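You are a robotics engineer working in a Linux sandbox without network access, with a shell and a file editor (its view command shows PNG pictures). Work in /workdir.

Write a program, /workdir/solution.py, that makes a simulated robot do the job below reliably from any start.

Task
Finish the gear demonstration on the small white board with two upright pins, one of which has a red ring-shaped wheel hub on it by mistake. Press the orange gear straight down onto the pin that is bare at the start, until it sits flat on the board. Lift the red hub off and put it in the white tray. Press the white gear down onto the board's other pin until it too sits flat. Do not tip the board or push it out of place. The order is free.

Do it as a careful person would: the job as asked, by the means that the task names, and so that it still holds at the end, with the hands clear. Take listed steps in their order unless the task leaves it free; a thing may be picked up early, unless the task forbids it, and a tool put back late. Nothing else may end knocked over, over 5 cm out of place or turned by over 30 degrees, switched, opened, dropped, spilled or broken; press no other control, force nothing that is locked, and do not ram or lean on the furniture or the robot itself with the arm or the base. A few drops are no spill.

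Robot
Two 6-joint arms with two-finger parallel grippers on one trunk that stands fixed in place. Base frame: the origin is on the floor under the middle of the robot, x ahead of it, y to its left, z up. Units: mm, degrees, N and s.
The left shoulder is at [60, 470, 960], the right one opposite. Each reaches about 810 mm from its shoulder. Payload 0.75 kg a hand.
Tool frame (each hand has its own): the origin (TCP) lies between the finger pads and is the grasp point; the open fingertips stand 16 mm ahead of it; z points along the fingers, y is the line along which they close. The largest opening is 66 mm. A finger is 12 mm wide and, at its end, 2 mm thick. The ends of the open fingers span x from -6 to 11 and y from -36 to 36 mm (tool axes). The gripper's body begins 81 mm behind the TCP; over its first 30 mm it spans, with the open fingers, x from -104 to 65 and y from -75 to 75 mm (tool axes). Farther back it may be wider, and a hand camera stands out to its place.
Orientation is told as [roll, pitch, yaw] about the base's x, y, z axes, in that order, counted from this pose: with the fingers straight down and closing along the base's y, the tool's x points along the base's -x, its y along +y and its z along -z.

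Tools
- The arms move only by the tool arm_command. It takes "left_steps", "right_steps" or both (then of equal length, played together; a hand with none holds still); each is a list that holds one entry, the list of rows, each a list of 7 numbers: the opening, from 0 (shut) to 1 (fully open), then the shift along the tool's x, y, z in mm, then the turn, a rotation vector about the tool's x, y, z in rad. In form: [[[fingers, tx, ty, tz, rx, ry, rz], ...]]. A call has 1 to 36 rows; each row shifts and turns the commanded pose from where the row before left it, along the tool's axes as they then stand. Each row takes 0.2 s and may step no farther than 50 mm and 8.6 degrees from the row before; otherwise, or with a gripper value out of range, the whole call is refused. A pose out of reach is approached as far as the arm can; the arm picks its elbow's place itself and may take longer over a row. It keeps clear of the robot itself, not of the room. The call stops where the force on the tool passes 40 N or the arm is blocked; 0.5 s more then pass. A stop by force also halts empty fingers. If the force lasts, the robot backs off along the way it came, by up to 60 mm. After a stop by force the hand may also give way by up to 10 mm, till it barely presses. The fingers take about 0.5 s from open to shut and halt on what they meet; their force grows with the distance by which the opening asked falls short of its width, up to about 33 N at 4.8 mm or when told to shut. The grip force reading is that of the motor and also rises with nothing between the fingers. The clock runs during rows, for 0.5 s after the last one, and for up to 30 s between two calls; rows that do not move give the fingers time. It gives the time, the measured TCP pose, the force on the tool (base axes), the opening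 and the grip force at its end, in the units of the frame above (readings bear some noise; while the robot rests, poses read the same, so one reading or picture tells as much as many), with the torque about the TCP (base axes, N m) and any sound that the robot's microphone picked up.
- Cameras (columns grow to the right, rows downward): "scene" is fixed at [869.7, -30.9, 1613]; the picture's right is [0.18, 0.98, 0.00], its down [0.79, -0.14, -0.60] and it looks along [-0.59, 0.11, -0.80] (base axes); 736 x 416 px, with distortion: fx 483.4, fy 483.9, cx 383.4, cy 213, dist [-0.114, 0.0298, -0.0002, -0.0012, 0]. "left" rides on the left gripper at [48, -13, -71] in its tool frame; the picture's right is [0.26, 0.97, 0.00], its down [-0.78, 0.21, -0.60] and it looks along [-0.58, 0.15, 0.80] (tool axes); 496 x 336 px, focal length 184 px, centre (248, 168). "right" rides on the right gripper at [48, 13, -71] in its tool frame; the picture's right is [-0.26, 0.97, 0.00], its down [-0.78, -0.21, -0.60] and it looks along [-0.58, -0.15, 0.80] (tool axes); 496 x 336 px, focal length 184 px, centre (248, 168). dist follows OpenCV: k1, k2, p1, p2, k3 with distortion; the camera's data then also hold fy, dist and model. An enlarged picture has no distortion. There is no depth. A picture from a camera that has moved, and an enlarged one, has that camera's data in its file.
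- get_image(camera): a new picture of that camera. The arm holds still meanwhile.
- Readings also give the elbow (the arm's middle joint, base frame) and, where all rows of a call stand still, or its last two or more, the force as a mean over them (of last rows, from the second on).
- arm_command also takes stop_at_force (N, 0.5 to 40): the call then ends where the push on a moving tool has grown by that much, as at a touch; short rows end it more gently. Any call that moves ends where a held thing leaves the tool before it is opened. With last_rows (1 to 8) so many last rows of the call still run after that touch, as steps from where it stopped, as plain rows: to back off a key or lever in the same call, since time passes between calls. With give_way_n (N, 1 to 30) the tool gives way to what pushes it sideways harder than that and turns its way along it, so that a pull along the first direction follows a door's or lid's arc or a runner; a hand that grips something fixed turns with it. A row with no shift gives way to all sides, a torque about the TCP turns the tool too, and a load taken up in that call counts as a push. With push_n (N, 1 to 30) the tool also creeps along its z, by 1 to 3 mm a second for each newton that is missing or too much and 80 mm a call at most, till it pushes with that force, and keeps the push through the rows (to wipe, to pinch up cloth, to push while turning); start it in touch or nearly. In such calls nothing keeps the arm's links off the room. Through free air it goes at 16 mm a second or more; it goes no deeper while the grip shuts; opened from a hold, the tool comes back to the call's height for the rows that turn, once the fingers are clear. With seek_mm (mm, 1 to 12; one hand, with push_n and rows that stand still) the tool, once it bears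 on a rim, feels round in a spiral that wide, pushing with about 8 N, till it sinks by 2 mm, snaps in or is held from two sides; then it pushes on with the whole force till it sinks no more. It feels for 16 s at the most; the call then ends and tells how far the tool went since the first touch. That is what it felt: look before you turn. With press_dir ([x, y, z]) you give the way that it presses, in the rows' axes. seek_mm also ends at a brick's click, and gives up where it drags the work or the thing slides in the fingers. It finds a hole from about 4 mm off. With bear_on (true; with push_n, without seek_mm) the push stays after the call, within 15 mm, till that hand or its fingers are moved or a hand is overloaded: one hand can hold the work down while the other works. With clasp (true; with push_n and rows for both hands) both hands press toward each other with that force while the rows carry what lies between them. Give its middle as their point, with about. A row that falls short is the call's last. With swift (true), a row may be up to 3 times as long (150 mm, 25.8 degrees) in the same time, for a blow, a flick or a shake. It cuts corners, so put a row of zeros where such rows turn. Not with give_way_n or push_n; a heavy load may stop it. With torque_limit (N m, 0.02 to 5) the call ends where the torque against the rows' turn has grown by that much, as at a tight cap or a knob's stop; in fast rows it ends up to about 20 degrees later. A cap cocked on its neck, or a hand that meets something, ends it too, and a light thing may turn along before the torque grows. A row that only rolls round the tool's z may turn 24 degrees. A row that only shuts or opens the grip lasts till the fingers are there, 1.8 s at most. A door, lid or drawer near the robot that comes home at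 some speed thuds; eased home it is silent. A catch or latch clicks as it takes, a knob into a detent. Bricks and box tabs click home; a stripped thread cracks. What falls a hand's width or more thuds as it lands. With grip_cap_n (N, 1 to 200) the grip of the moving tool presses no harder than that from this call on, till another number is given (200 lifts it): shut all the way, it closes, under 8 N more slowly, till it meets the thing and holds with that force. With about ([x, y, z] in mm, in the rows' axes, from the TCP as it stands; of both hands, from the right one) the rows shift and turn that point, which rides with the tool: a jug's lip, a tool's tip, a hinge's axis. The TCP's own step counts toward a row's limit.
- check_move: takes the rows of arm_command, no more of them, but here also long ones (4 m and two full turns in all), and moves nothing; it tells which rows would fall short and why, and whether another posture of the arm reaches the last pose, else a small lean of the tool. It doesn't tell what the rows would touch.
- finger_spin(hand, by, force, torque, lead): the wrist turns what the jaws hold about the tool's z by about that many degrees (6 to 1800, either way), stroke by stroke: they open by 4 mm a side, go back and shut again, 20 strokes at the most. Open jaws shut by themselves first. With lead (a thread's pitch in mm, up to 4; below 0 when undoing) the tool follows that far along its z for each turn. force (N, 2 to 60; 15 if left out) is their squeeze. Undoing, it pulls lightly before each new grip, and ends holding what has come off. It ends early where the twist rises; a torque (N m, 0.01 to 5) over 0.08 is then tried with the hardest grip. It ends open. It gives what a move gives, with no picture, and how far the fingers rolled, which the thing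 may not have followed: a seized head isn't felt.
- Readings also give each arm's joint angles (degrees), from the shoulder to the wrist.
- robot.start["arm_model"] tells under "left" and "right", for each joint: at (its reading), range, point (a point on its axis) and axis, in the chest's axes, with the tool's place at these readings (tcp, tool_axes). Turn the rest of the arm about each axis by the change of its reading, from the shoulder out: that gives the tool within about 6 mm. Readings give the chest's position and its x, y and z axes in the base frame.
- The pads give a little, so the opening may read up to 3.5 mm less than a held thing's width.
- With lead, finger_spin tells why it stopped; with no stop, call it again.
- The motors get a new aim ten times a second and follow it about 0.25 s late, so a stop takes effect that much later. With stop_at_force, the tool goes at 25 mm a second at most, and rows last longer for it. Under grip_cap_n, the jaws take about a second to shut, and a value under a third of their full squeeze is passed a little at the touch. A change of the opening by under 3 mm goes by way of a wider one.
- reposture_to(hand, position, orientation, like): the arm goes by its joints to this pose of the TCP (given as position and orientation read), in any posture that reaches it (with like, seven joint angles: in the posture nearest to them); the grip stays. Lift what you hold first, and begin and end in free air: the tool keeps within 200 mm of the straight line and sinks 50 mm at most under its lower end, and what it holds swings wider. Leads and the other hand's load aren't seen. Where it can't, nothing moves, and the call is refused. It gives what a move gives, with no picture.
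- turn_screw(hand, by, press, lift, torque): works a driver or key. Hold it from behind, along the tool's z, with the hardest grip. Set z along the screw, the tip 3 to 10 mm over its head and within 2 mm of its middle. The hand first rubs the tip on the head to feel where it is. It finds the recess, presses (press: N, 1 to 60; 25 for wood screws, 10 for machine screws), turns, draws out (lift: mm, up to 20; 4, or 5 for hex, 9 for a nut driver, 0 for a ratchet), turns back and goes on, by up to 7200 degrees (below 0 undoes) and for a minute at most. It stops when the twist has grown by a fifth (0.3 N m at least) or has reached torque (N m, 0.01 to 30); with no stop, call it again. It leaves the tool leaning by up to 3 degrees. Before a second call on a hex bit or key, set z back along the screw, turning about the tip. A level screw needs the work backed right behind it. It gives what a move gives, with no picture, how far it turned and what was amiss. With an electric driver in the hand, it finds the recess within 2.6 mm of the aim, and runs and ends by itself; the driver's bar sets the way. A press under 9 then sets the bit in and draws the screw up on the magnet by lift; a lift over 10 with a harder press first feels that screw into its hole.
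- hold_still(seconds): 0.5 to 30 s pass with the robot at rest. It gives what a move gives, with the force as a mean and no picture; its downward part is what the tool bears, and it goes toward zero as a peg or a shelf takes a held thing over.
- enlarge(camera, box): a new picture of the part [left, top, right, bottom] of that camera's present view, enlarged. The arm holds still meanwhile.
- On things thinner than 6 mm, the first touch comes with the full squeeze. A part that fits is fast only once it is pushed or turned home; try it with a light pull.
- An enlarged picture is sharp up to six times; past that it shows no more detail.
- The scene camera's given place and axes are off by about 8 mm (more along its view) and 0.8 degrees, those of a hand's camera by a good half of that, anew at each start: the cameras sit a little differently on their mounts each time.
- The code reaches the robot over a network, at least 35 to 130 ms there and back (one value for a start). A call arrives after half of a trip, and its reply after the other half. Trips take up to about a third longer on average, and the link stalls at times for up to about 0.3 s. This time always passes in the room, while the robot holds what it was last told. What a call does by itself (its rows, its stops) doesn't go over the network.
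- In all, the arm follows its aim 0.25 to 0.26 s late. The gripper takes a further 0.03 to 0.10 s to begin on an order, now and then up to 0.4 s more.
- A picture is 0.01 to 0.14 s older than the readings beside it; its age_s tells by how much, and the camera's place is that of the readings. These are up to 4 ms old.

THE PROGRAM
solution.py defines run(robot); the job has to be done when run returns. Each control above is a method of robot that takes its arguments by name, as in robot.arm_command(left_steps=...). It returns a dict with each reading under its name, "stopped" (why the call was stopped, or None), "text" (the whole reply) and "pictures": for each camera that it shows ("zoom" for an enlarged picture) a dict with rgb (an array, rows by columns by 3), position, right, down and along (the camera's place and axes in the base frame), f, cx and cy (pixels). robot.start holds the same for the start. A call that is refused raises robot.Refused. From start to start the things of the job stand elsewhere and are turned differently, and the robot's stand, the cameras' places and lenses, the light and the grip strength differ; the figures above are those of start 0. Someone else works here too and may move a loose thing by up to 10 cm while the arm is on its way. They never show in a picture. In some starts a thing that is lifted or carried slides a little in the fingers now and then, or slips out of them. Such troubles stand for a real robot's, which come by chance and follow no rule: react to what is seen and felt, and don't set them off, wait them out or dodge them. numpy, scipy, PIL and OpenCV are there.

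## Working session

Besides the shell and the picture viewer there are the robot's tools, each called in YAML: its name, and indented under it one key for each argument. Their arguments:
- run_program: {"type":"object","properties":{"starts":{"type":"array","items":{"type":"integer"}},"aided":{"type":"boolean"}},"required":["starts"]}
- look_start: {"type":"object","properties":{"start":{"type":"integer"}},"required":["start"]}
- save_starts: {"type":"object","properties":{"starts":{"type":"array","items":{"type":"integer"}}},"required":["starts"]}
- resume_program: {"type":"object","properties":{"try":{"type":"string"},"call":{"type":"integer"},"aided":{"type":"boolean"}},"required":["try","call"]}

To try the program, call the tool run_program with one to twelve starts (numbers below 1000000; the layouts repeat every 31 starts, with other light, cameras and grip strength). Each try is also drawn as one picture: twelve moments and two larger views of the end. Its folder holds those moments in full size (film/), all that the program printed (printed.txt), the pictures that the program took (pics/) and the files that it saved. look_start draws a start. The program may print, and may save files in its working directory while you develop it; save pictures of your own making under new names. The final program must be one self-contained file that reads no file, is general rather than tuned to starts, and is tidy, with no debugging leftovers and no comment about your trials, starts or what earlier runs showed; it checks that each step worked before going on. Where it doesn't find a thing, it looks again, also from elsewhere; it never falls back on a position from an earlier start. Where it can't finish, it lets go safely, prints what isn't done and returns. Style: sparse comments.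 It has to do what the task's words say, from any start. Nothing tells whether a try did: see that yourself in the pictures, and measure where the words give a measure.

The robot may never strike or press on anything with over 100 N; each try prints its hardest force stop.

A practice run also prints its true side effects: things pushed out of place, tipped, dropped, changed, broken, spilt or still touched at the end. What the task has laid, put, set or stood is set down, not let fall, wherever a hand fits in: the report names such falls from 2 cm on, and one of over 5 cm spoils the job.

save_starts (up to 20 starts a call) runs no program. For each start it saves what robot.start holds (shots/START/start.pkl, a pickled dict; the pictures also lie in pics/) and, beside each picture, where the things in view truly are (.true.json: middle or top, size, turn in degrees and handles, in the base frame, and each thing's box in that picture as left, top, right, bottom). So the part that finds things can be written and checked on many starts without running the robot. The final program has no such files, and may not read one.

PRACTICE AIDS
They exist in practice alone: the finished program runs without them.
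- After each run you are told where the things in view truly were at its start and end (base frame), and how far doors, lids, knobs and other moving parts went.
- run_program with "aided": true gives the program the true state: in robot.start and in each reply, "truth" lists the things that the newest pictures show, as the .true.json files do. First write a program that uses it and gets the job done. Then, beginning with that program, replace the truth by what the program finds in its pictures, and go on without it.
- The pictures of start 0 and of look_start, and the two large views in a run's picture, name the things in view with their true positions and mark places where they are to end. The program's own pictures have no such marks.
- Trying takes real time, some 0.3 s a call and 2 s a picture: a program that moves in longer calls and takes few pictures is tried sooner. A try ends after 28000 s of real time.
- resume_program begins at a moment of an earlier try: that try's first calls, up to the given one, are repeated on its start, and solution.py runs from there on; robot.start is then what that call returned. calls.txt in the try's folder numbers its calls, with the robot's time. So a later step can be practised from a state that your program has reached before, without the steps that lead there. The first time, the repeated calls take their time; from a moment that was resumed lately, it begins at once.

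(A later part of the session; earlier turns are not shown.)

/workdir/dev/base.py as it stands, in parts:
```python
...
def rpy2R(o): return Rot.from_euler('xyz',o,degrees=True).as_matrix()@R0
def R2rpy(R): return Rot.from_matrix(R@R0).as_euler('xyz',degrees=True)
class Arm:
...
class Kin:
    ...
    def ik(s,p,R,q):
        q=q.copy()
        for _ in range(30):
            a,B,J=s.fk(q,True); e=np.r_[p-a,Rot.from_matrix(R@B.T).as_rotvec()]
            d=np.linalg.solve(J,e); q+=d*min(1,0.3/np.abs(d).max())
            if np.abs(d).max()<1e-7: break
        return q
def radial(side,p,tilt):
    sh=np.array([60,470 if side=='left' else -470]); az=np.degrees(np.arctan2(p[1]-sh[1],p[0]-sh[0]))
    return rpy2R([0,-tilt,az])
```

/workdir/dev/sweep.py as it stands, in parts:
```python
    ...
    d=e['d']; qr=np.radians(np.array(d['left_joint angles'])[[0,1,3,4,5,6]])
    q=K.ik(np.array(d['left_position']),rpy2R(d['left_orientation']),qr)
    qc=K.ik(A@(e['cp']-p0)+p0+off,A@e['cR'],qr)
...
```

View /workdir/out/a.png

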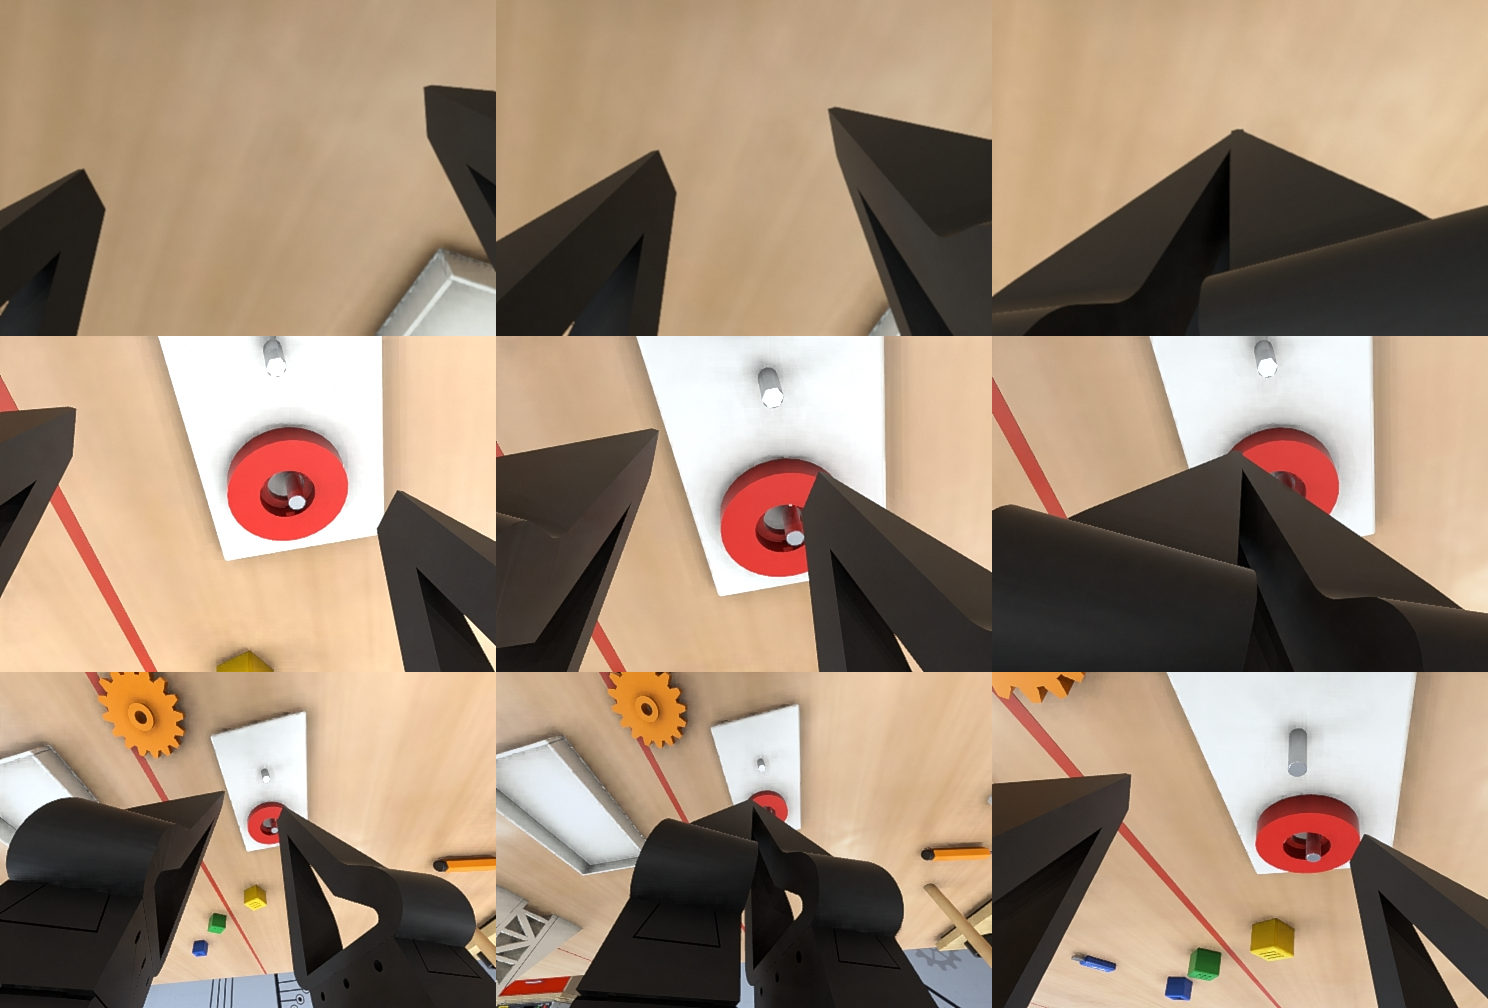

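```bash
cd /workdir; cat > dev/vis0.py <<'E'
import numpy as np, cv2, pickle
from scipy.spatial.transform import Rotation as Rot
from scipy.optimize import least_squares
class View:
    def __init__(s,pic):
        s.rgb=np.asarray(pic['rgb']).astype(np.float32); s.p=np.array(pic['position'],float)
        s.R=Rot.from_matrix(np.column_stack([pic['right'],pic['down'],pic['along']])).as_matrix()
        s.f=np.array([pic['f'],pic.get('fy',pic['f'])]); s.c=np.array([pic['cx'],pic['cy']])-.5; s.dist=pic.get('dist')
    def project(s,P):
        Q=(P-s.p)@s.R; x=Q[...,:2]/np.maximum(Q[...,2:],1.)
        return x*s.f+s.c
    def sample(s,uv,img=None):
        uv=uv.astype(np.float32); return cv2.remap(s.rgb if img is None else img,uv[...,0],uv[...,1],cv2.INTER_CUBIC,borderMode=cv2.BORDER_REPLICATE)
def edges(v,P,T,w):
    a=v.project(P); t=v.project(P+.1*T)-a; t/=np.linalg.norm(t,axis=1,keepdims=True)+1e-9; n=t[:,::-1]*[1,-1]
    k=np.arange(-w-1,w+1.01,.5)
    prof=sum(v.sample(a[:,None]+k[None,:,None]*n[:,None]+o*t[:,None]) for o in(-1,0,1))/3
    g=np.linalg.norm(prof[:,2:]-prof[:,:-2],axis=2); k=k[1:-1]
    pk=(g[:,1:-1]>=g[:,2:])&(g[:,1:-1]>=g[:,:-2])
    i=1+np.argmax(pk*g[:,1:-1]*np.exp(-(k[1:-1]/w)**2),axis=1); r=np.arange(len(P))
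    l,m,h=g[r,i-1],g[r,i],g[r,i+1]; d=k[i]+.25*(h-l)/np.maximum(2*m-l-h,1e-6)
    H,W=v.rgb.shape[:2]
    ok=(a[:,0]>w+2)&(a[:,0]<W-w-3)&(a[:,1]>w+2)&(a[:,1]<H-w-3)&(m>4)&pk.any(1)
    return a+d[:,None]*n,n,m,ok,prof
def seg(a,b,n,lo=.15,hi=.85):
    a=np.array(a,float);b=np.array(b,float); u=np.linspace(lo,hi,n)[:,None]
    return a+(b-a)*u,np.tile((b-a)/np.linalg.norm(b-a),(n,1))
def circ(c,r,n,a0=0,a1=2*np.pi):
    a=a0+(a1-a0)*(np.arange(n)+.5)/n
    return np.array(c)+r*np.c_[np.cos(a),np.sin(a),0*a],np.c_[-np.sin(a),np.cos(a),0*a]
def cat(L): return np.vstack([x[0] for x in L]),np.vstack([x[1] for x in L])
def draw(v,P,sc=2,ok=None,img=None):
    im=cv2.resize(v.rgb[...,::-1].astype(np.uint8),None,fx=sc,fy=sc,interpolation=cv2.INTER_CUBIC) if img is None else img
    for i,u in enumerate(v.project(P)):
        if np.abs(u).max()<3000: cv2.circle(im,tuple(np.round(((u+.5)*sc-.5)*16).astype(int)),14,(255,0,0) if ok is None or ok[i] else (0,255,0),-1,cv2.LINE_AA,4)
    return im
def genfit(views,model,x,ws,prior=None,dark=True):
    for w in ws:
        obs=[]
        for i,v in enumerate(views):
            P,T=model(x,i); e,n,m,ok,prof=edges(v,P,T,w)
            if dark: ok&=prof.max(2).min(1)>75
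            obs.append((e,n,ok))
        def res(x):
            r=[((v.project(model(x,i)[0])-e)*n).sum(1)[ok] for i,(v,(e,n,ok)) in enumerate(zip(views,obs))]
            return np.concatenate(r+([prior(x)] if prior else []))
        x=least_squares(res,x,loss='cauchy',f_scale=max(.3,w/5),x_scale='jac').x
    r=res(x); print('n',len(r),'median',np.median(np.abs(r)).round(3))
    return x,obs
E
cat > dev/fing0.py <<'E'
import sys; sys.path.insert(0,'dev')
from vis0 import *; from base import rpy2R
np.set_printoptions(precision=2,suppress=True,linewidth=200)
L=[e for e in pickle.load(open('runs/004_start0/log.pkl','rb'))['log'] if e['tag'][0]=='fingz']
views=[];W=[];S=[]
for e in L:
    side=e['tag'][1]
    if e['tag'][2]==0: continue
    v=View(e['pic']); R=rpy2R(e['d'][side+'_orientation']); p=np.array(e['d'][side+'_position'])
    v.p=R.T@(v.p-p); v.R=R.T@v.R; print(side,v.p,v.R.T.ravel(),e['d'][side+'_width']); views.append(v); W.append(e['d'][side+'_width']); S.append(side=='left')
def ray(v,u,z):
    d=v.R@np.r_[(np.array(u)-v.c)/v.f,1]; return v.p+d*(z-v.p[2])/d[2]
for v,us in zip(views,[[(84,169),(105,209),(426,86),(427,136)],[(161,151),(180,193),(334,107),(340,153)],[(76,72),(73,118),(398,155),(377,193)],[(162,93),(153,135),(323,136),(309,176)]]):
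    print([ray(v,u,16) for u in us])
E
python3 dev/fing0.py
```

```text
right [ 48.54  12.82 -70.91] [-0.26  0.97  0.   -0.77 -0.2  -0.6  -0.58 -0.15  0.8 ] 65.9
right [ 48.38  12.69 -70.83] [-0.26  0.97  0.   -0.77 -0.2  -0.6  -0.58 -0.15  0.8 ] 32.8
left [ 47.47 -12.16 -70.84] [ 0.26  0.97 -0.   -0.78  0.2  -0.6  -0.58  0.15  0.8 ] 65.7
left [ 47.73 -12.13 -70.84] [ 0.26  0.97  0.   -0.77  0.21 -0.6  -0.58  0.15  0.8 ] 33.1
[array([  9.21, -35.42,  16.  ]), array([ -0.63, -35.66,  16.  ]), array([ 9.12, 31.07, 16.  ]), array([-0.8 , 30.51, 16.  ])]
[array([  8.87, -19.45,  16.  ]), array([ -1.08, -19.36,  16.  ]), array([ 9.2 , 14.36, 16.  ]), array([-0.36, 13.77, 16.  ])]
[array([ 11.  , -29.39,  16.  ]), array([  2.16, -29.19,  16.  ]), array([10.44, 32.17, 16.  ]), array([ 1.38, 31.98, 16.  ])]
[array([ 11.19, -14.2 ,  16.  ]), array([  2.64, -14.33,  16.  ]), array([10.64, 16.71, 16.  ]), array([ 1.73, 17.23, 16.  ])]
```

```bash
cd /workdir; cat >> dev/fing0.py <<'E'
def shape(m,w):
    tw,zb,sb,th,sx,sy=m; out=[]
    for s in(-1,1):
        A=np.array([10,s*w/2,16.]); B=A+[-tw,0,zb]; O=A+[0,s*th,0]
        out+=[seg(A,B,10),seg(B,B+np.array([-sb,0,-1])*22,14,.05,1),seg(O,O+np.array([sx,s*sy,-1])*14,14,.1,1)]
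    return cat(out)
def model(x,i):
    P,T=shape(x[:6],W[i]); k=6+6*S[i]
    return (P-views[i].p)@Rot.from_rotvec(x[k+3:k+6]).as_matrix().T+views[i].p+x[k:k+3],T
x=np.r_[9.7,0,.3,1.5,.3,.3, -1,-2.5,0,0,0,0, 1,1,4,0,0,0]
x,obs=genfit(views,model,x,[20,14,10,6,3,2,2],prior=lambda x:np.r_[x[9:12],x[15:18]]/.005*.3,dark=False)
print(x[:6],x[6:9],np.degrees(x[9:12]),x[12:15],np.degrees(x[15:18]))
I=[draw(v,model(x,i)[0],sc=1.5,ok=obs[i][2]) for i,v in enumerate(views)]
cv2.imwrite('out/a.png',np.vstack([np.hstack(I[:2]),np.hstack(I[2:])]))
E
python3 dev/fing0.py | tail -2
cat > dev/gear0.py <<'E'
import sys; sys.path.insert(0,'dev')
from vis0 import *
np.set_printoptions(precision=2,suppress=True,linewidth=200)
log=pickle.load(open('runs/003_start0/log.pkl','rb'))
v=View(log[6]['pictures']['zoom'])
def pol(r,a,z): return [r*np.cos(a),r*np.sin(a),z]
def model(x,i):
    r0,w0,w1,h,rb,ri=x[6:12]; out=[]; R=Rot.from_rotvec(x[3:6]).as_matrix(); cam=R.T@(v.p-x[:3])
    for k in range(16):
        Z=Rot.from_euler('z',k*np.pi/8).as_matrix()
        pts=np.array([[r0,-w0,h],[25,-w1,h],[25,w1,h],[r0,w0,h]])@Z.T
        nx=Rot.from_euler('z',(k+1)*np.pi/8).as_matrix()@[r0,-w0,h]
        out+=[seg(pts[0],pts[1],4,.25,.75),seg(pts[1],pts[2],2,.4,.6),seg(pts[2],pts[3],4,.25,.75),seg(pts[3],nx,1,.5,.5)]
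        if k in near: out.append(seg(pts[1]*[1,1,0],pts[2]*[1,1,0],3,.35,.65))
    out+=[circ([0,0,9],rb,40),circ([0,0,9],ri,30)]
    P,T=cat(out); return P@R.T+x[:3],T@R.T
def ray(u,z):
    d=v.R@np.r_[(np.array(u)-v.c)/v.f,1]; return v.p+d*(z-v.p[2])/d[2]
R=Rot.from_rotvec(np.radians([0.4,5.1,0])).as_matrix()
# rough pose from clicked tooth tips (top face)
c=np.array([(357,1668),(550,1818),(332,2004),(130,1851)])/1.5-[0,1512/1.5]
obj=np.array([[-25,0,6],[0,25,6],[25,0,6],[0,-25,6.]])
K=np.array([[v.f[0],0,v.c[0]],[0,v.f[1],v.c[1]],[0,0,1]])
ok,rv,tv=cv2.solvePnP(obj,c,K,None,cv2.Rodrigues(v.R.T)[0],(v.R.T@(np.array([468,84,900])-v.p)).reshape(3,1),True)
x=np.r_[v.R@tv.ravel()+v.p,Rot.from_matrix(v.R@cv2.Rodrigues(rv)[0]).as_rotvec(),20,2.9,1.2,6,8,4]
near=[6,7,8,9,10]
x,obs=genfit([v],model,x,[6,4,3,2,2]); print(x[:3],np.degrees(x[3:6]),x[6:])
cv2.imwrite('out/b.png',draw(v,model(x,0)[0],sc=2.5,ok=obs[0][2]))
E
python3 dev/gear0.py
```

```text
n 295 median 0.23
[10.47 -0.11  0.09  0.46  0.23  0.39] [-0.43 -1.11  0.1 ] [ 0.62 -0.05  0.42] [-3.41  0.55  6.26] [-0.97  1.13 -0.06]
n 134 median 0.595
[473.58  81.28 938.74] [-6.67  3.45 11.57] [20.59  3.08  1.98  5.1   8.21  5.71]
```

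View /workdir/out/a.png

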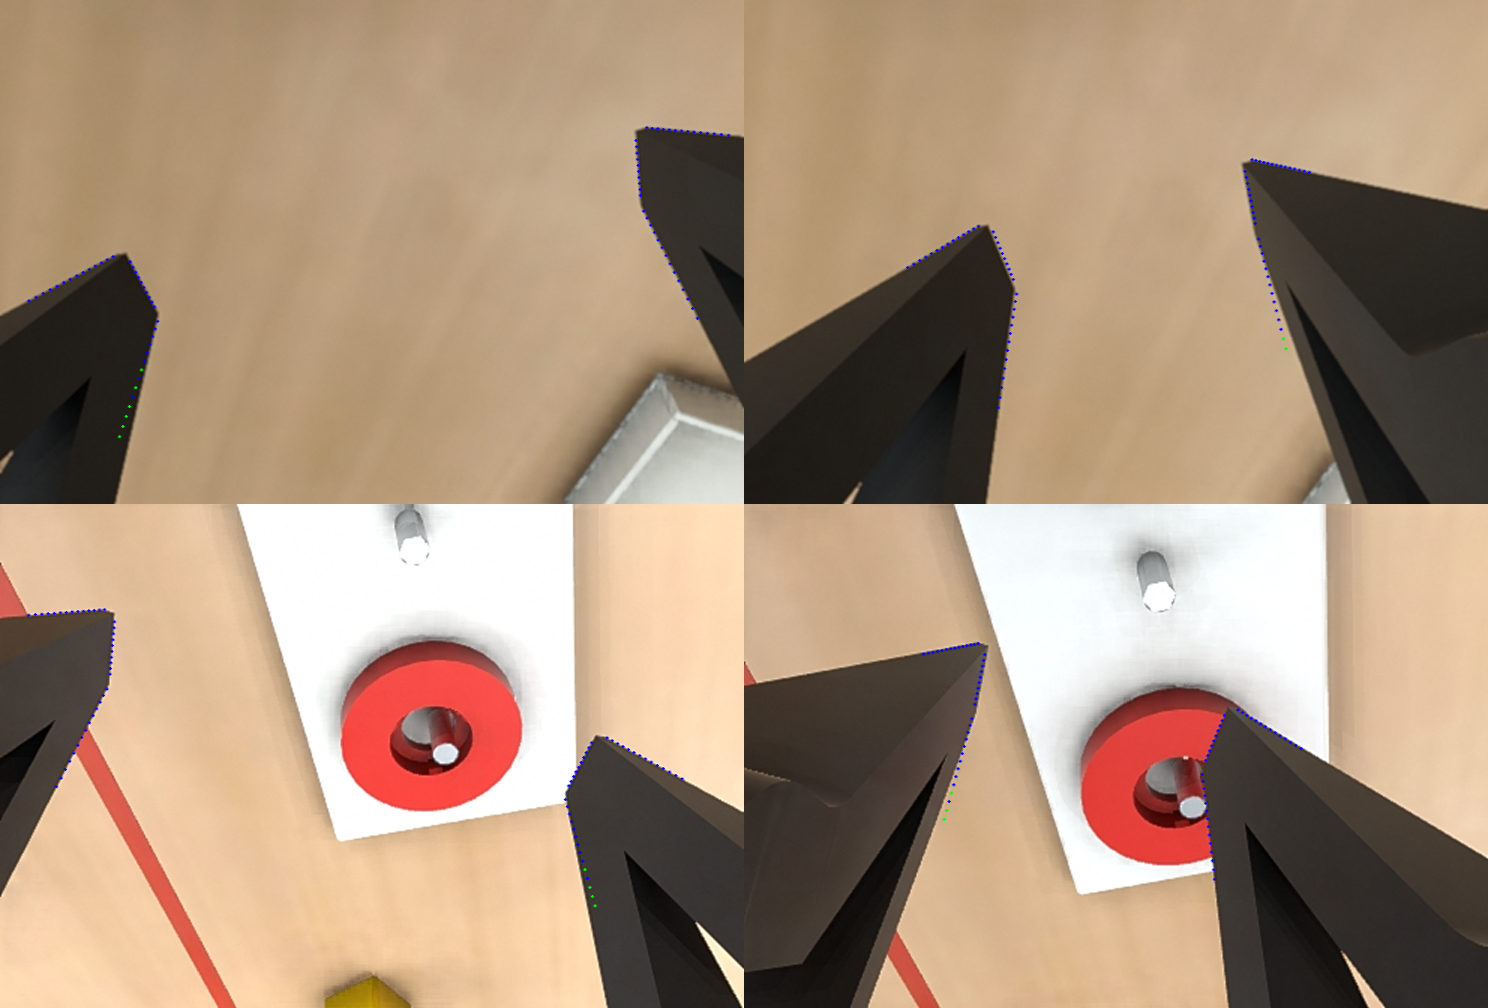

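View /workdir/out/b.png

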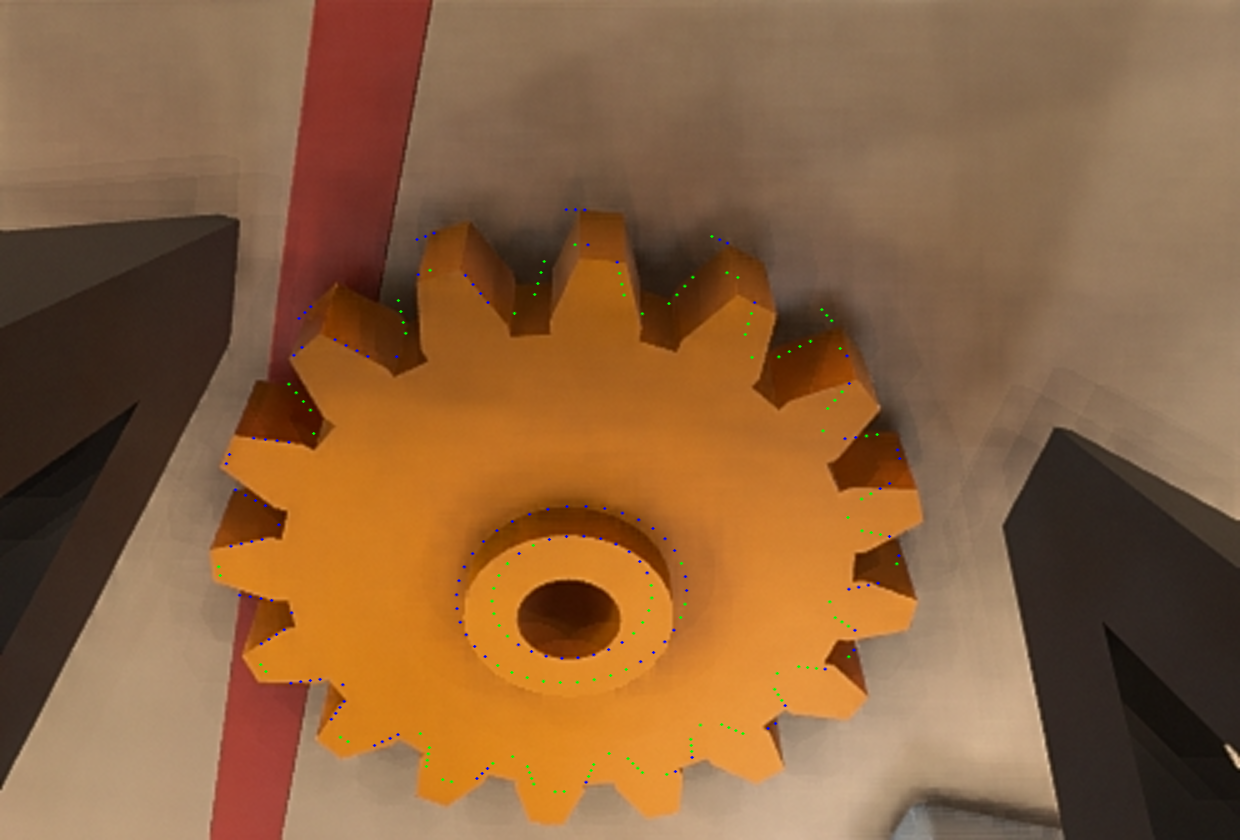

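```bash
cd /workdir; sed -i 's|^c=np.array.*|c=np.array([(603,260),(914,615),(545,824),(212,565)])/2.5-.3|' dev/gear0.py; sed -i 's|,20,2.9,1.2,6,8,4\]|,20.3,2.9,1.3,5.4,7.2,3.6]|; s|\[0,0,9\]|[0,0,x[12]]|g; s|7.2,3.6\]|7.2,3.6,8]|' dev/gear0.py; python3 dev/gear0.py
cat > dev/board0.py <<'E'
import sys; sys.path.insert(0,'dev')
from vis0 import *
np.set_printoptions(precision=2,suppress=True,linewidth=200)
log=pickle.load(open('runs/003_start0/log.pkl','rb'))
c=log[0]['pictures']['left']; v=View(c)
obj=np.array([[493,130,908],[493,210,908],[633,210,908],[633,130,908]],float)
K=np.array([[v.f[0],0,v.c[0]],[0,v.f[1],v.c[1]],[0,0,1]])
uv=(np.array([(340,119),(437,152),(383,266),(314,248)],float)+.5)/1.5-.5
ok,rv,tv=cv2.solvePnP(obj,uv,K,None,cv2.Rodrigues(v.R.T)[0],(-v.R.T@v.p).reshape(3,1),True)
v.R=cv2.Rodrigues(rv)[0].T; v.p=-v.R@tv.ravel()
X,Y=np.meshgrid(np.arange(380,650,.3),np.arange(40,300,.3),indexing='ij')
im=v.sample(v.project(np.dstack([X,Y,0*X+906])))[...,::-1].clip(0,255).astype(np.uint8).copy()
for c in((468,84),(425,253)):
    for r in(25,28): cv2.circle(im,(int((c[1]-40)/.3),int((c[0]-380)/.3)),int(r/.3),(255,0,0),1)
cv2.imwrite('out/a.png',im)
E
python3 dev/board0.py
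```

```text
n 240 median 0.08
[473.12  81.79 940.37] [-1.71  2.84  8.86] [19.9   3.14  1.37  7.15  7.26  3.58 10.38]
```

View /workdir/out/a.png

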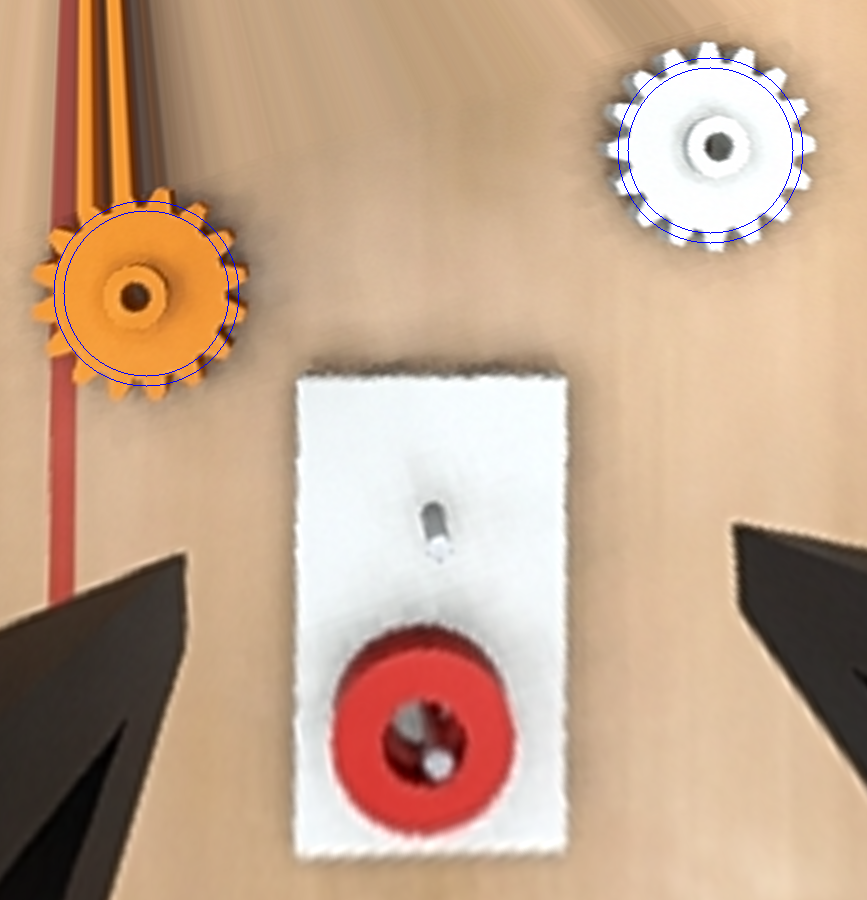

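```bash
cd /workdir; python3 - <<'E'
s=open('dev/fing0.py').read()
s=s[:s.index('def shape')]+'''
def shape(m,w):
    tw,zb,sb,th,sx,sy,sby,dw=m; out=[]
    for s in(-1,1):
        A=np.array([10,s*(w+dw)/2,16.]); B=A+[-tw,0,zb]; O=A+[0,s*th,0]
        out+=[seg(A,B,14,.1,.9),seg(B,B+np.array([-sb,s*sby,-1])*22,14,.05,1),seg(O,O+np.array([sx,s*sy,-1])*20,14,.15,1)]
    return cat(out)
N=8
def model(x,i):
    P,T=shape(x[:N],W[i]); k=N+6*S[i]
    return (P-views[i].p)@Rot.from_rotvec(x[k+3:k+6]).as_matrix().T+views[i].p+x[k:k+3],T
x=np.r_[10,0,.25,.8,.23,.39,0,0, -.4,-2.2,0,0,0,0, -2,1,6,0,0,0]
x,obs=genfit(views,model,x,[20,14,10,8,6,4,3,2,2],prior=lambda x:np.r_[x[N+3:N+6]/.005*.3,x[N+9:N+12]/.005*.3,x[1]*10],dark=False)
print(x[:N],x[N:N+3],np.degrees(x[N+3:N+6]),x[N+6:N+9],np.degrees(x[N+9:N+12]))
for i,v in enumerate(views):
    e,n,ok=obs[i]; print((((v.project(model(x,i)[0])-e)*n).sum(1)).reshape(6,14)[:,[0,6,13]].ravel())
'''
open('dev/fing0.py','w').write(s)
E
python3 dev/fing0.py | tail -6
cat > dev/board1.py <<'E'
import sys; sys.path.insert(0,'dev')
from vis0 import *
np.set_printoptions(precision=2,suppress=True,linewidth=200)
log=pickle.load(open('runs/003_start0/log.pkl','rb'))
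def pic(i): return View(list(log[i]['pictures'].values())[0])
groups=[[pic(1),pic(2)],[pic(3),pic(4)]]
views=sum(groups,[]); G=[0,0,1,1]
def model(x,i):
    L,Wd,p1,p2,rp,hp,hx,hy,rh,hh,rhi=x[:11]; k=11+6*G[i]; R=Rot.from_rotvec(x[k+3:k+6]).as_matrix(); t=x[k:k+3]
    cam=R.T@(views[i].p-t); C=np.array([[-L,-Wd,8],[L,-Wd,8],[L,Wd,8],[-L,Wd,8]])
    out=[seg(C[j],C[(j+1)%4],24,.05,.95) for j in range(4)]
    out+=[circ([p1,0,hp],rp,16),circ([p2,0,hp],rp,16)]
    d=np.r_[(cam-[p1,0,0])[:2],0]; d/=np.linalg.norm(d); s=np.array([-d[1],d[0],0])*rp
    out+=[seg([p1,0,8]+q*s,[p1,0,hp]+q*s,10) for q in(-1,1)]
    a=np.arctan2(d[1],d[0]); out+=[circ([p1,0,8],rp,8,a-1.2,a+1.2),circ([hx,hy,hh],rh,50),circ([hx,hy,hh],rhi,24),circ([hx,hy,8],rh,20,a-1.1,a+1.1)]
    P,T=cat(out); return P@R.T+t,T@R.T
obj=np.array([[-70,-40,8],[-70,40,8],[70,40,8],[70,-40,8]],float); x=[70,40,-30,28,3.6,26,28,-4,26,19,11]
for g,uv in zip(groups,[[(1076-744,88),(1217-744,135),(1134-744,292),(1044-744,272)],[(1079-744,566-504),(1254-744,628-504),(1145-744,810-504),(1042-744,788-504)]]):
    v=g[0]; K=np.array([[v.f[0],0,v.c[0]],[0,v.f[1],v.c[1]],[0,0,1]])
    ok,rv,tv=cv2.solvePnP(obj,(np.array(uv,float)+.5)/1.5-.5,K,None,cv2.Rodrigues(v.R.T)[0],(v.R.T@([563,170,900]-v.p)).reshape(3,1),True)
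    x+=list(v.R@tv.ravel()+v.p)+list(Rot.from_matrix(v.R@cv2.Rodrigues(rv)[0]).as_rotvec())
    print(g[0].p,g[1].p)
x,obs=genfit(views,model,np.array(x),[6,4,3,2,2],prior=lambda x:np.array([(x[0]-70)*20]),dark=False); print(x[:11],x[11:14],np.degrees(x[14:17]),x[17:20],np.degrees(x[20:]))
I=[draw(views[i],model(x,i)[0],sc=1.5,ok=obs[i][2]) for i in (1,3)]
cv2.imwrite('out/a.png',np.hstack(I))
E
python3 dev/board1.py
```

```text
n 326 median 0.203
[ 9.91 -0.    0.37  1.52  0.19  0.48  0.1  -0.5 ] [ 0.04 -2.96 -1.04] [-0.4  -0.2   0.09] [-1.96  2.72  5.66] [0.2  0.26 0.36]
[-0.53 -0.27 -0.12 -0.01  0.03 -0.02 -0.06  0.33 -1.76 -0.34  0.08  0.52  0.16 -0.19 -0.56 -0.08 -0.48 -0.21]
[ 1.11  1.25  1.44  1.01  0.82  0.87 -0.7  -0.36 -0.04 -0.55 -0.17  0.25  0.33 -0.04 -0.4   0.41  0.25  0.03]
[ 0.69  0.14  0.04  0.02 -0.02 -0.11  0.17 -0.16  1.45 -0.17 -0.24 -0.51 -0.16  0.13  0.2   0.02  0.14 -0.47]
[ 0.37 -0.05 -0.22 -0.29 -0.35 -0.17  0.59  0.26 -0.05  0.41  0.24  0.27  2.    0.1   0.37 -0.22 -0.03 -0.14]
[ 470.7  157.3 1063.4] [ 470.9  157.3 1063.1]
[ 485.   155.9 1036.6] [ 485.   155.9 1036.6]
n 814 median 0.148
[ 70.    40.03 -29.75  28.47   3.41  26.29  28.77  -3.31  26.07  18.91  11.92] [560.71 178.7  889.04] [-0.08  5.84 -1.96] [562.94 179.01 890.68] [-0.11  5.89 -1.82]
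```

View /workdir/out/a.png

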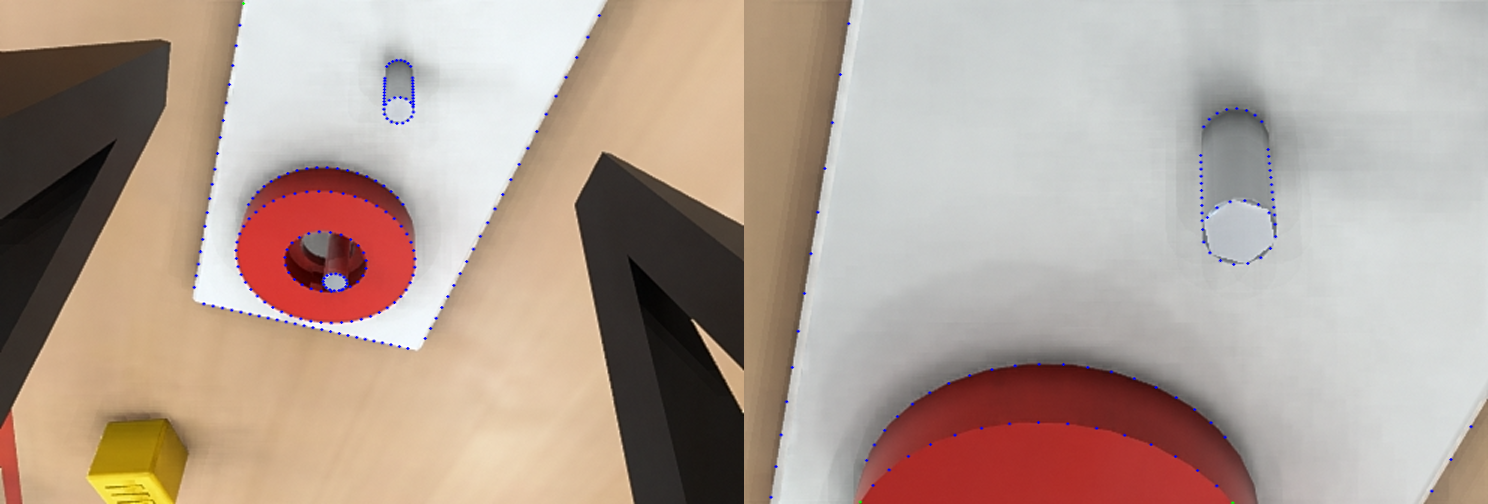

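```bash
cd /workdir; cat runs/003_start0/pics/049_left.json; echo; cat dev/base.py > solution.py; cat >> solution.py <<'E'
import io,contextlib
def run(robot):
    np.set_printoptions(precision=2,suppress=True,linewidth=200)
    L=Arm(robot,'left'); K=Kin(robot.start,'left')
    def q(d): return K.ik(np.array(d['left_position']),rpy2R(d['left_orientation']),np.radians(np.array(d['left_joint angles'])[[0,1,3,4,5,6]]))
    def show(tag,d):
        qa=q(d); print(tag,d['time'],np.array(d['left_position'])-L.cp,'lag',np.degrees(K.ik(L.cp,L.cR,qa)-qa),'F',d['left_wrist_force'],d['stopped'] or '')
    def go(tag,*a,**k):
        with contextlib.redirect_stdout(io.StringIO()): d=L.go(*a,**k)
        show(tag,d); return d
    def wait(n):
        for i in range(n): show('   ',robot.hold_still(seconds=0.5))
    p=np.array([540,290,1000.]); R=radial('left',p,20)
    go('out',p,R,hold=0); wait(5)
    print(robot.check_move(left_steps=[[[1,0,0,0,0,0,0]]]))
    print(robot.check_move(left_steps=[[[1,-400,0,0,0,0,0]]])['text'])
    go('down',p-[0,0,30],hold=0); wait(5)
    go('up',p,hold=0); wait(5)
    go('slow down',p-[0,0,30],step=5,hold=0); wait(4)
    go('slow up',p,step=5,hold=0); wait(4)
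    go('side',p+[15,40,0],hold=0); wait(3)
    go('back',p,hold=0); wait(3)
    d=go('touch',p-[0,0,120],step=10,hold=0,stop_at_force=6); print(d['text'][:200]); wait(2)
    go('up',L.cp+[0,0,40],hold=0); wait(2)
    d=robot.reposture_to(hand='left',position=list(p),orientation=list(R2rpy(R))); L.cp=p; show('repost',d); print(d['text'][:100]); wait(2)
    go('down',p-[0,0,60],hold=0)
    for i in range(10): go('step',L.cp-[0,0,5],hold=0)
    go('up',p,hold=0); wait(1)
E
```

```text
{"position": [421.3, 72.0, 1018.2], "right": [-0.2537, 0.9673, -0.0016], "down": [0.7773, 0.2049, 0.5948], "along": [0.5756, 0.1497, -0.8039], "f": 183.7, "cx": 248.0, "cy": 168.0, "age_s": 0.097}
```

run_program:
  starts: [0]

```text
start 0: the program ran to its end; ended at 65 s after 60 calls; force stops 0; side effects: none; picture: runs/005_start0/film.png
truly, at the start (base frame, mm): bored gear middle [468.0, 84.0, 904.0], turned -20.0 degrees; first gear pin top [533.0, 170.0, 908.0], turned -90.0 degrees; wheel hub middle [591.0, 166.0, 913.0], turned 0.0 degrees; white sorting tray top [553.0, -70.0, 903.0], turned 0.0 degrees; bored gear middle [425.0, 253.0, 904.0], turned 84.0 degrees; second gear pin top [591.0, 170.0, 908.0], turned -90.0 degrees; gear board middle [563.0, 170.0, 913.0], turned 0.0 degrees; sorting tray middle [553.0, -70.0, 911.0], turned 0.0 degrees; second island drawer middle [486.0, 351.0, 784.0], slid to 0.0 (shut 0.0, open 312.0); third island drawer middle [486.0, -233.0, 784.0], slid to 0.0 (shut 0.0, open 312.0)
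truly, at the end (base frame, mm): bored gear middle [468.0, 84.0, 904.0], turned -20.0 degrees; first gear pin top [533.0, 170.0, 908.0], turned -90.0 degrees; wheel hub middle [591.0, 166.0, 913.0], turned 0.0 degrees; white sorting tray top [553.0, -70.0, 903.0], turned 0.0 degrees; bored gear middle [425.0, 253.0, 904.0], turned 84.0 degrees; second gear pin top [591.0, 170.0, 908.0], turned -90.0 degrees; gear board middle [563.0, 170.0, 913.0], turned 0.0 degrees; glue stick middle [640.0, 450.0, 948.0], turned 0.0 degrees; second island drawer middle [486.0, 351.0, 784.0], slid to 0.0 (shut 0.0, open 312.0); hex driver middle [740.0, 470.0, 910.0], turned 80.0 degrees; printed cube middle [733.0, 120.0, 914.0], turned 25.0 degrees; second pull-out board middle [528.0, 351.0, 681.0], slid to 0.0 (shut 0.0, open 300.0); sorting tray middle [553.0, -70.0, 911.0], turned 0.0 degrees; test dowel middle [840.0, 450.0, 985.0], turned 0.0 degrees; printed cube middle [803.0, 30.0, 914.0], turned 50.0 degrees; third island drawer middle [486.0, -233.0, 784.0], slid to 0.0 (shut 0.0, open 312.0)
truly, parts that move: second island drawer slides from 0 (shut) to 312 (open) mm: 0 at the start, 0 to 0 on the way, 0 at the end; third island drawer slides from 0 (shut) to 312 (open) mm: 0 at the start, 0 to 0 on the way, 0 at the end; second pull-out board slides from 0 (shut) to 300 (open) mm: 0 at the start, 0 to 0 on the way, 0 at the end
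[ 0.26 -0.74 -0.06 -0.57 -0.1   0.27] F [9.0, -2.9, 1.7] 
touch 45.6 [ 0.3 -0.8 33.4] lag [ 0.07  2.8   2.37 -0.49 -4.76 -0.31] F [-5.4, 3.6, -1.7] stopped in row 11 (left hand): the force on the tool changed by as much as was asked; the commanded pose now lies on the row's line, as far along as the tool got
time: 45.6
left_position: [540.3, 289.2, 913.4]
left_orientation: [-0.6, -20.4, -19.8]
left_wrist_force: [-5.4, 3.6, -1.7]
left_moment: [-0.34, -0.43, 0.09]
left_width: 65.7
left_grasp_force: 0.1
left
    46.8 [-1.6  0.1 33.9] lag [ 0.08  2.76  2.76 -0.46 -6.02  0.14] F [-11.2, 4.3, -2.6] 
    47.9 [-1.4  0.  34.1] lag [ 0.08  2.78  2.73 -0.46 -5.92  0.14] F [-9.7, 3.8, -2.6] 
up 48.9 [-1.7  0.1 19.4] lag [ 0.08  0.48  3.62 -0.42 -6.11  0.08] F [-0.5, 0.0, -8.1] 
    49.9 [-1.8  0.1 20.2] lag [ 0.07  0.55  3.68 -0.42 -6.23  0.07] F [1.1, 0.5, -8.3] 
    51.0 [-1.6  0.  20.7] lag [ 0.07  0.59  3.7  -0.42 -6.18  0.07] F [1.1, -0.3, -7.0] 
repost 51.9 [ -1.    1.  -25.1] lag [ 0.1  -2.34 -0.68 -0.09  0.13 -0.01] F [0.6, 1.1, -8.0] 
time: 51.9
left_position: [539.0, 291.0, 974.9]
left_orientation: [-0.1, -17.1, -20.4]
left_wrist_fo
    53.0 [ -1.1   1.1 -24. ] lag [ 0.11 -2.28 -0.57 -0.1  -0.05 -0.  ] F [1.1, 0.6, -7.2] 
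    54.1 [ -1.1   0.9 -23.6] lag [ 0.09 -2.22 -0.61 -0.13  0.02  0.1 ] F [1.8, -0.1, -6.8] 
down 55.1 [-1.9  1.  -1.4] lag [ 0.07 -0.01 -0.12 -0.13 -0.47  0.1 ] F [3.3, -0.6, 5.9] 
step 55.9 [-2.3  1.  -2.3] lag [ 0.05 -0.   -0.32 -0.13 -0.28  0.08] F [2.5, -0.2, 5.7] 
step 56.7 [-1.4  0.9 -2.8] lag [ 0.07 -0.2  -0.11 -0.09 -0.29 -0.03] F [2.6, -0.2, 5.8] 
step 57.4 [-1.6  0.6 -2.5] lag [ 0.02 -0.17 -0.1  -0.07 -0.33 -0.08] F [2.1, -1.0, 5.8] 
step 58.2 [-1.5  0.7 -2.2] lag [ 0.04 -0.16 -0.05 -0.08 -0.39 -0.06] F [3.8, -0.3, 5.8] 
step 59.0 [-1.4  0.5 -1. ] lag [ 0.02 -0.06  0.01 -0.07 -0.45 -0.08] F [3.4, -0.5, 10.0] 
step 59.8 [-1.1  0.4  3.9] lag [ 0.02  0.44  0.12 -0.08 -0.66  0.21] F [1.6, 0.4, 14.9] 
step 60.6 [-1.   0.5  8.9] lag [ 0.01  1.06  0.05  0.02 -0.71  0.23] F [-2.5, 1.3, 18.3] 
step 61.3 [-0.5  0.5 14. ] lag [ 0.05  1.47  0.4  -0.06 -1.27  0.69] F [-8.3, 4.0, 25.3] 
step 62.1 [-0.4  0.5 18.9] lag [ 0.07  2.09  0.3  -0.13 -1.29  0.85] F [-11.1, 5.6, 29.3] 
step 62.9 [-0.1  0.4 23.9] lag [ 0.04  2.59  0.46  0.01 -1.65  1.  ] F [-14.5, 7.4, 35.5] 
up 64.3 [ -1.2   1.3 -25.8] lag [ 0.07 -2.31 -0.87  0.06  0.28 -0.21] F [0.9, 0.2, -7.6] 
    65.3 [ -1.2   1.5 -24.6] lag [ 0.09 -2.19 -0.84  0.06  0.23 -0.18] F [1.0, 0.7, -7.6]
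```

```bash
cd /workdir; head -52 runs/005_start0/printed.txt | cut -c1-400
```

```text
out 2.6 [-3.9 -0.4  0.6] lag [-0.11  0.28 -0.14 -0.24 -0.83 -0.15] F [-14.4, 4.5, -2.4] 
    3.7 [-2.5 -0.3  1. ] lag [ 0.01  0.35 -0.28 -0.39 -0.27  0.04] F [-9.1, 3.3, -0.7] 
    4.7 [-2.3 -0.2  1.1] lag [ 0.03  0.32 -0.22 -0.4  -0.3   0.06] F [-8.4, 2.5, -0.3] 
    5.8 [-2.1 -0.2  1.1] lag [ 0.02  0.28 -0.17 -0.36 -0.32 -0.05] F [-9.1, 2.1, -0.8] 
    6.9 [-2.  -0.2  1.1] lag [ 0.03  0.26 -0.14 -0.36 -0.33 -0.05] F [-9.1, 2.3, -0.8] 
    7.9 [-1.5 -0.3  0.9] lag [ 0.04  0.22 -0.13 -0.37 -0.19 -0.04] F [-7.3, 2.4, -0.5] 
{'stopped': None, 'text': 'every row is in reach', 'every row is in reach': '', 'pictures': {}}
left hand would fall short: row 1 (row 1: the arm is stretched; short by 294.0 mm and 0.0 degrees; no clear posture reaches the last pose from here)
down 8.9 [-0.2 -1.   6.4] lag [ 0.01  0.47  0.44 -0.37 -0.51 -0.03] F [1.4, -1.8, 5.7] 
    10.0 [-0.4 -0.8  5.6] lag [ 0.03  0.49  0.26 -0.38 -0.35 -0.01] F [0.7, -1.6, 5.4] 
    11.0 [-0.5 -0.8  5.2] lag [ 0.02  0.43  0.29 -0.38 -0.42 -0.02] F [0.8, 0.1, 4.9] 
    12.1 [-0.6 -0.7  4.9] lag [ 0.03  0.44  0.21 -0.38 -0.36 -0.01] F [0.0, -0.5, 4.8] 
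    13.2 [-0.6 -0.7  4.6] lag [ 0.03  0.43  0.18 -0.38 -0.31 -0.01] F [0.0, 0.1, 5.0] 
    14.2 [-0.7 -0.6  4.4] lag [ 0.04  0.39  0.22 -0.38 -0.41  0.  ] F [-0.3, -0.3, 3.5] 
up 15.0 [ -1.   -0.2 -10.8] lag [ 0.07 -0.82 -0.6  -0.39  0.33  0.01] F [-5.5, 1.9, -6.5] 
    16.1 [-0.9 -0.3 -9.9] lag [ 0.07 -0.82 -0.43 -0.38  0.15 -0.  ] F [-5.3, 0.5, -5.4] 
    17.2 [-0.8 -0.4 -9.5] lag [ 0.06 -0.77 -0.45 -0.38  0.22 -0.01] F [-3.9, 1.1, -5.6] 
    18.2 [-0.7 -0.1 -9. ] lag [ 0.1  -0.76 -0.38 -0.39  0.14  0.03] F [-4.0, 0.6, -4.8] 
    19.3 [-0.6 -0.1 -8.7] lag [ 0.1  -0.76 -0.31 -0.4   0.07  0.04] F [-2.9, -0.1, -4.4] 
    20.4 [-0.4 -0.4 -8.6] lag [ 0.08 -0.76 -0.32 -0.39  0.18  0.01] F [-2.3, 0.7, -3.6] 
slow down 22.2 [ 0.2 -0.8  5.4] lag [ 0.05  0.37  0.4  -0.39 -0.37  0.02] F [2.4, -1.7, 5.3] 
    23.2 [ 0.1 -0.8  5. ] lag [ 0.05  0.37  0.32 -0.39 -0.29  0.02] F [1.4, 0.0, 4.8] 
    24.3 [ 0.1 -0.6  4.5] lag [ 0.07  0.31  0.34 -0.4  -0.35  0.04] F [0.6, -0.8, 5.2] 
    25.4 [ 0.  -0.6  4.2] lag [ 0.07  0.31  0.28 -0.4  -0.29  0.04] F [1.6, -0.7, 5.1] 
    26.4 [-0.3 -0.5  4.2] lag [ 0.07  0.37  0.18 -0.4  -0.26  0.04] F [-0.1, -0.2, 4.0] 
slow up 28.2 [ -1.2   0.  -10.8] lag [ 0.09 -0.84 -0.56 -0.39  0.2   0.02] F [-5.7, 1.4, -6.2] 
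    29.3 [ -1.    0.  -10.3] lag [ 0.1  -0.86 -0.43 -0.39  0.09  0.03] F [-4.2, 0.8, -5.5] 
    30.4 [-0.8 -0.1 -9.8] lag [ 0.09 -0.82 -0.41 -0.39  0.13  0.03] F [-3.3, 1.4, -5.5] 
    31.4 [-0.7 -0.2 -9.4] lag [ 0.07 -0.84 -0.31 -0.35  0.05 -0.11] F [-2.2, 1.2, -5.7] 
    32.5 [-0.6 -0.1 -9.3] lag [ 0.09 -0.84 -0.28 -0.35  0.03 -0.09] F [-1.9, 1.6, -5.0] 
side 33.5 [-1.8 -1.  -8. ] lag [-0.04 -0.58 -0.45 -0.35 -0.01 -0.08] F [-8.6, 1.7, -6.6] 
    34.5 [-1.5 -1.  -7.5] lag [ 0.02 -0.56 -0.4  -0.5   0.01  0.04] F [-8.0, 1.6, -6.1] 
    35.6 [-1.4 -0.9 -7.2] lag [ 0.02 -0.5  -0.45 -0.47  0.11 -0.06] F [-6.9, 1.0, -4.9] 
    36.7 [-1.3 -0.8 -7. ] lag [ 0.04 -0.51 -0.4  -0.48  0.07 -0.05] F [-5.4, 0.5, -3.8] 
back 37.7 [ 0.5  0.9 -7. ] lag [ 0.35 -0.79  0.03 -0.67 -0.15  0.3 ] F [10.6, -3.4, 2.3] 
    38.7 [ 0.3  0.7 -7. ] lag [ 0.27 -0.76 -0.   -0.53 -0.13  0.16] F [10.4, -3.3, 3.4] 
    39.8 [ 0.2  0.7 -7.1] lag [ 0.28 -0.75 -0.05 -0.57 -0.11  0.29] F [9.4, -2.7, 2.3] 
    40.9 [ 0.1  0.6 -7.1] lag [ 0.26 -0.74 -0.06 -0.57 -0.1   0.27] F [9.0, -2.9, 1.7] 
touch 45.6 [ 0.3 -0.8 33.4] lag [ 0.07  2.8   2.37 -0.49 -4.76 -0.31] F [-5.4, 3.6, -1.7] stopped in row 11 (left hand): the force on the tool changed by as much as was asked; the commanded pose now lies on the row's line, as far along as the tool got
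time: 45.6
left_position: [540.3, 289.2, 913.4]
left_orientation: [-0.6, -20.4, -19.8]
left_wrist_force: [-5.4, 3.6, -1.7]
left_moment: [-0.34, -0.43, 0.09]
left_width: 65.7
left_grasp_force: 0.1
left
    46.8 [-1.6  0.1 33.9] lag [ 0.08  2.76  2.76 -0.46 -6.02  0.14] F [-11.2, 4.3, -2.6] 
    47.9 [-1.4  0.  34.1] lag [ 0.08  2.78  2.73 -0.46 -5.92  0.14] F [-9.7, 3.8, -2.6] 
up 48.9 [-1.7  0.1 19.4] lag [ 0.08  0.48  3.62 -0.42 -6.11  0.08] F [-0.5, 0.0, -8.1] 
    49.9 [-1.8  0.1 20.2] lag [ 0.07  0.55  3.68 -0.42 -6.23  0.07] F [1.1, 0.5, -8.3] 
    51.0 [-1.6  0.  20.7] lag [ 0.07  0.59  3.7  -0.42 -6.18  0.07] F [1.1, -0.3, -7.0] 
```

```bash
cd /workdir; python3 - <<'E'
s=open('solution.py').read()
s=s[:s.index("    p=np.array([540,290")]+'''    p=np.array([470,330,1020.]); R=radial('left',p,20)
    go('out',p,R,hold=0)
    for a in (30,60,30,80,15,30):
        go('down%d'%a,p-[0,0,a],hold=0); go('up%d'%a,p,hold=0)
    d=robot.reposture_to(hand='left',position=list(p-[0,0,50]),orientation=list(R2rpy(R))); L.cp=p-[0,0,50]; show('repost',d)
    for a in (30,60,30):
        go('up',p,hold=0); go('down%d'%a,p-[0,0,a],hold=0)
    go('up',p,hold=0)
    d=robot.reposture_to(hand='left',position=list(p),orientation=list(R2rpy(R))); L.cp=p; show('repost',d)
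    for a in (30,60,115,30,60):
        go('down%d'%a,p-[0,0,a],hold=0); go('up%d'%a,p,hold=0)
    go('close',p,g=0,hold=5); go('open',p,g=1,hold=5)
    for a in (30,60):
        go('down%d'%a,p-[0,0,a],hold=0); go('up%d'%a,p,hold=0)
'''
open('solution.py','w').write(s)
E
```

```text
(no output)
```

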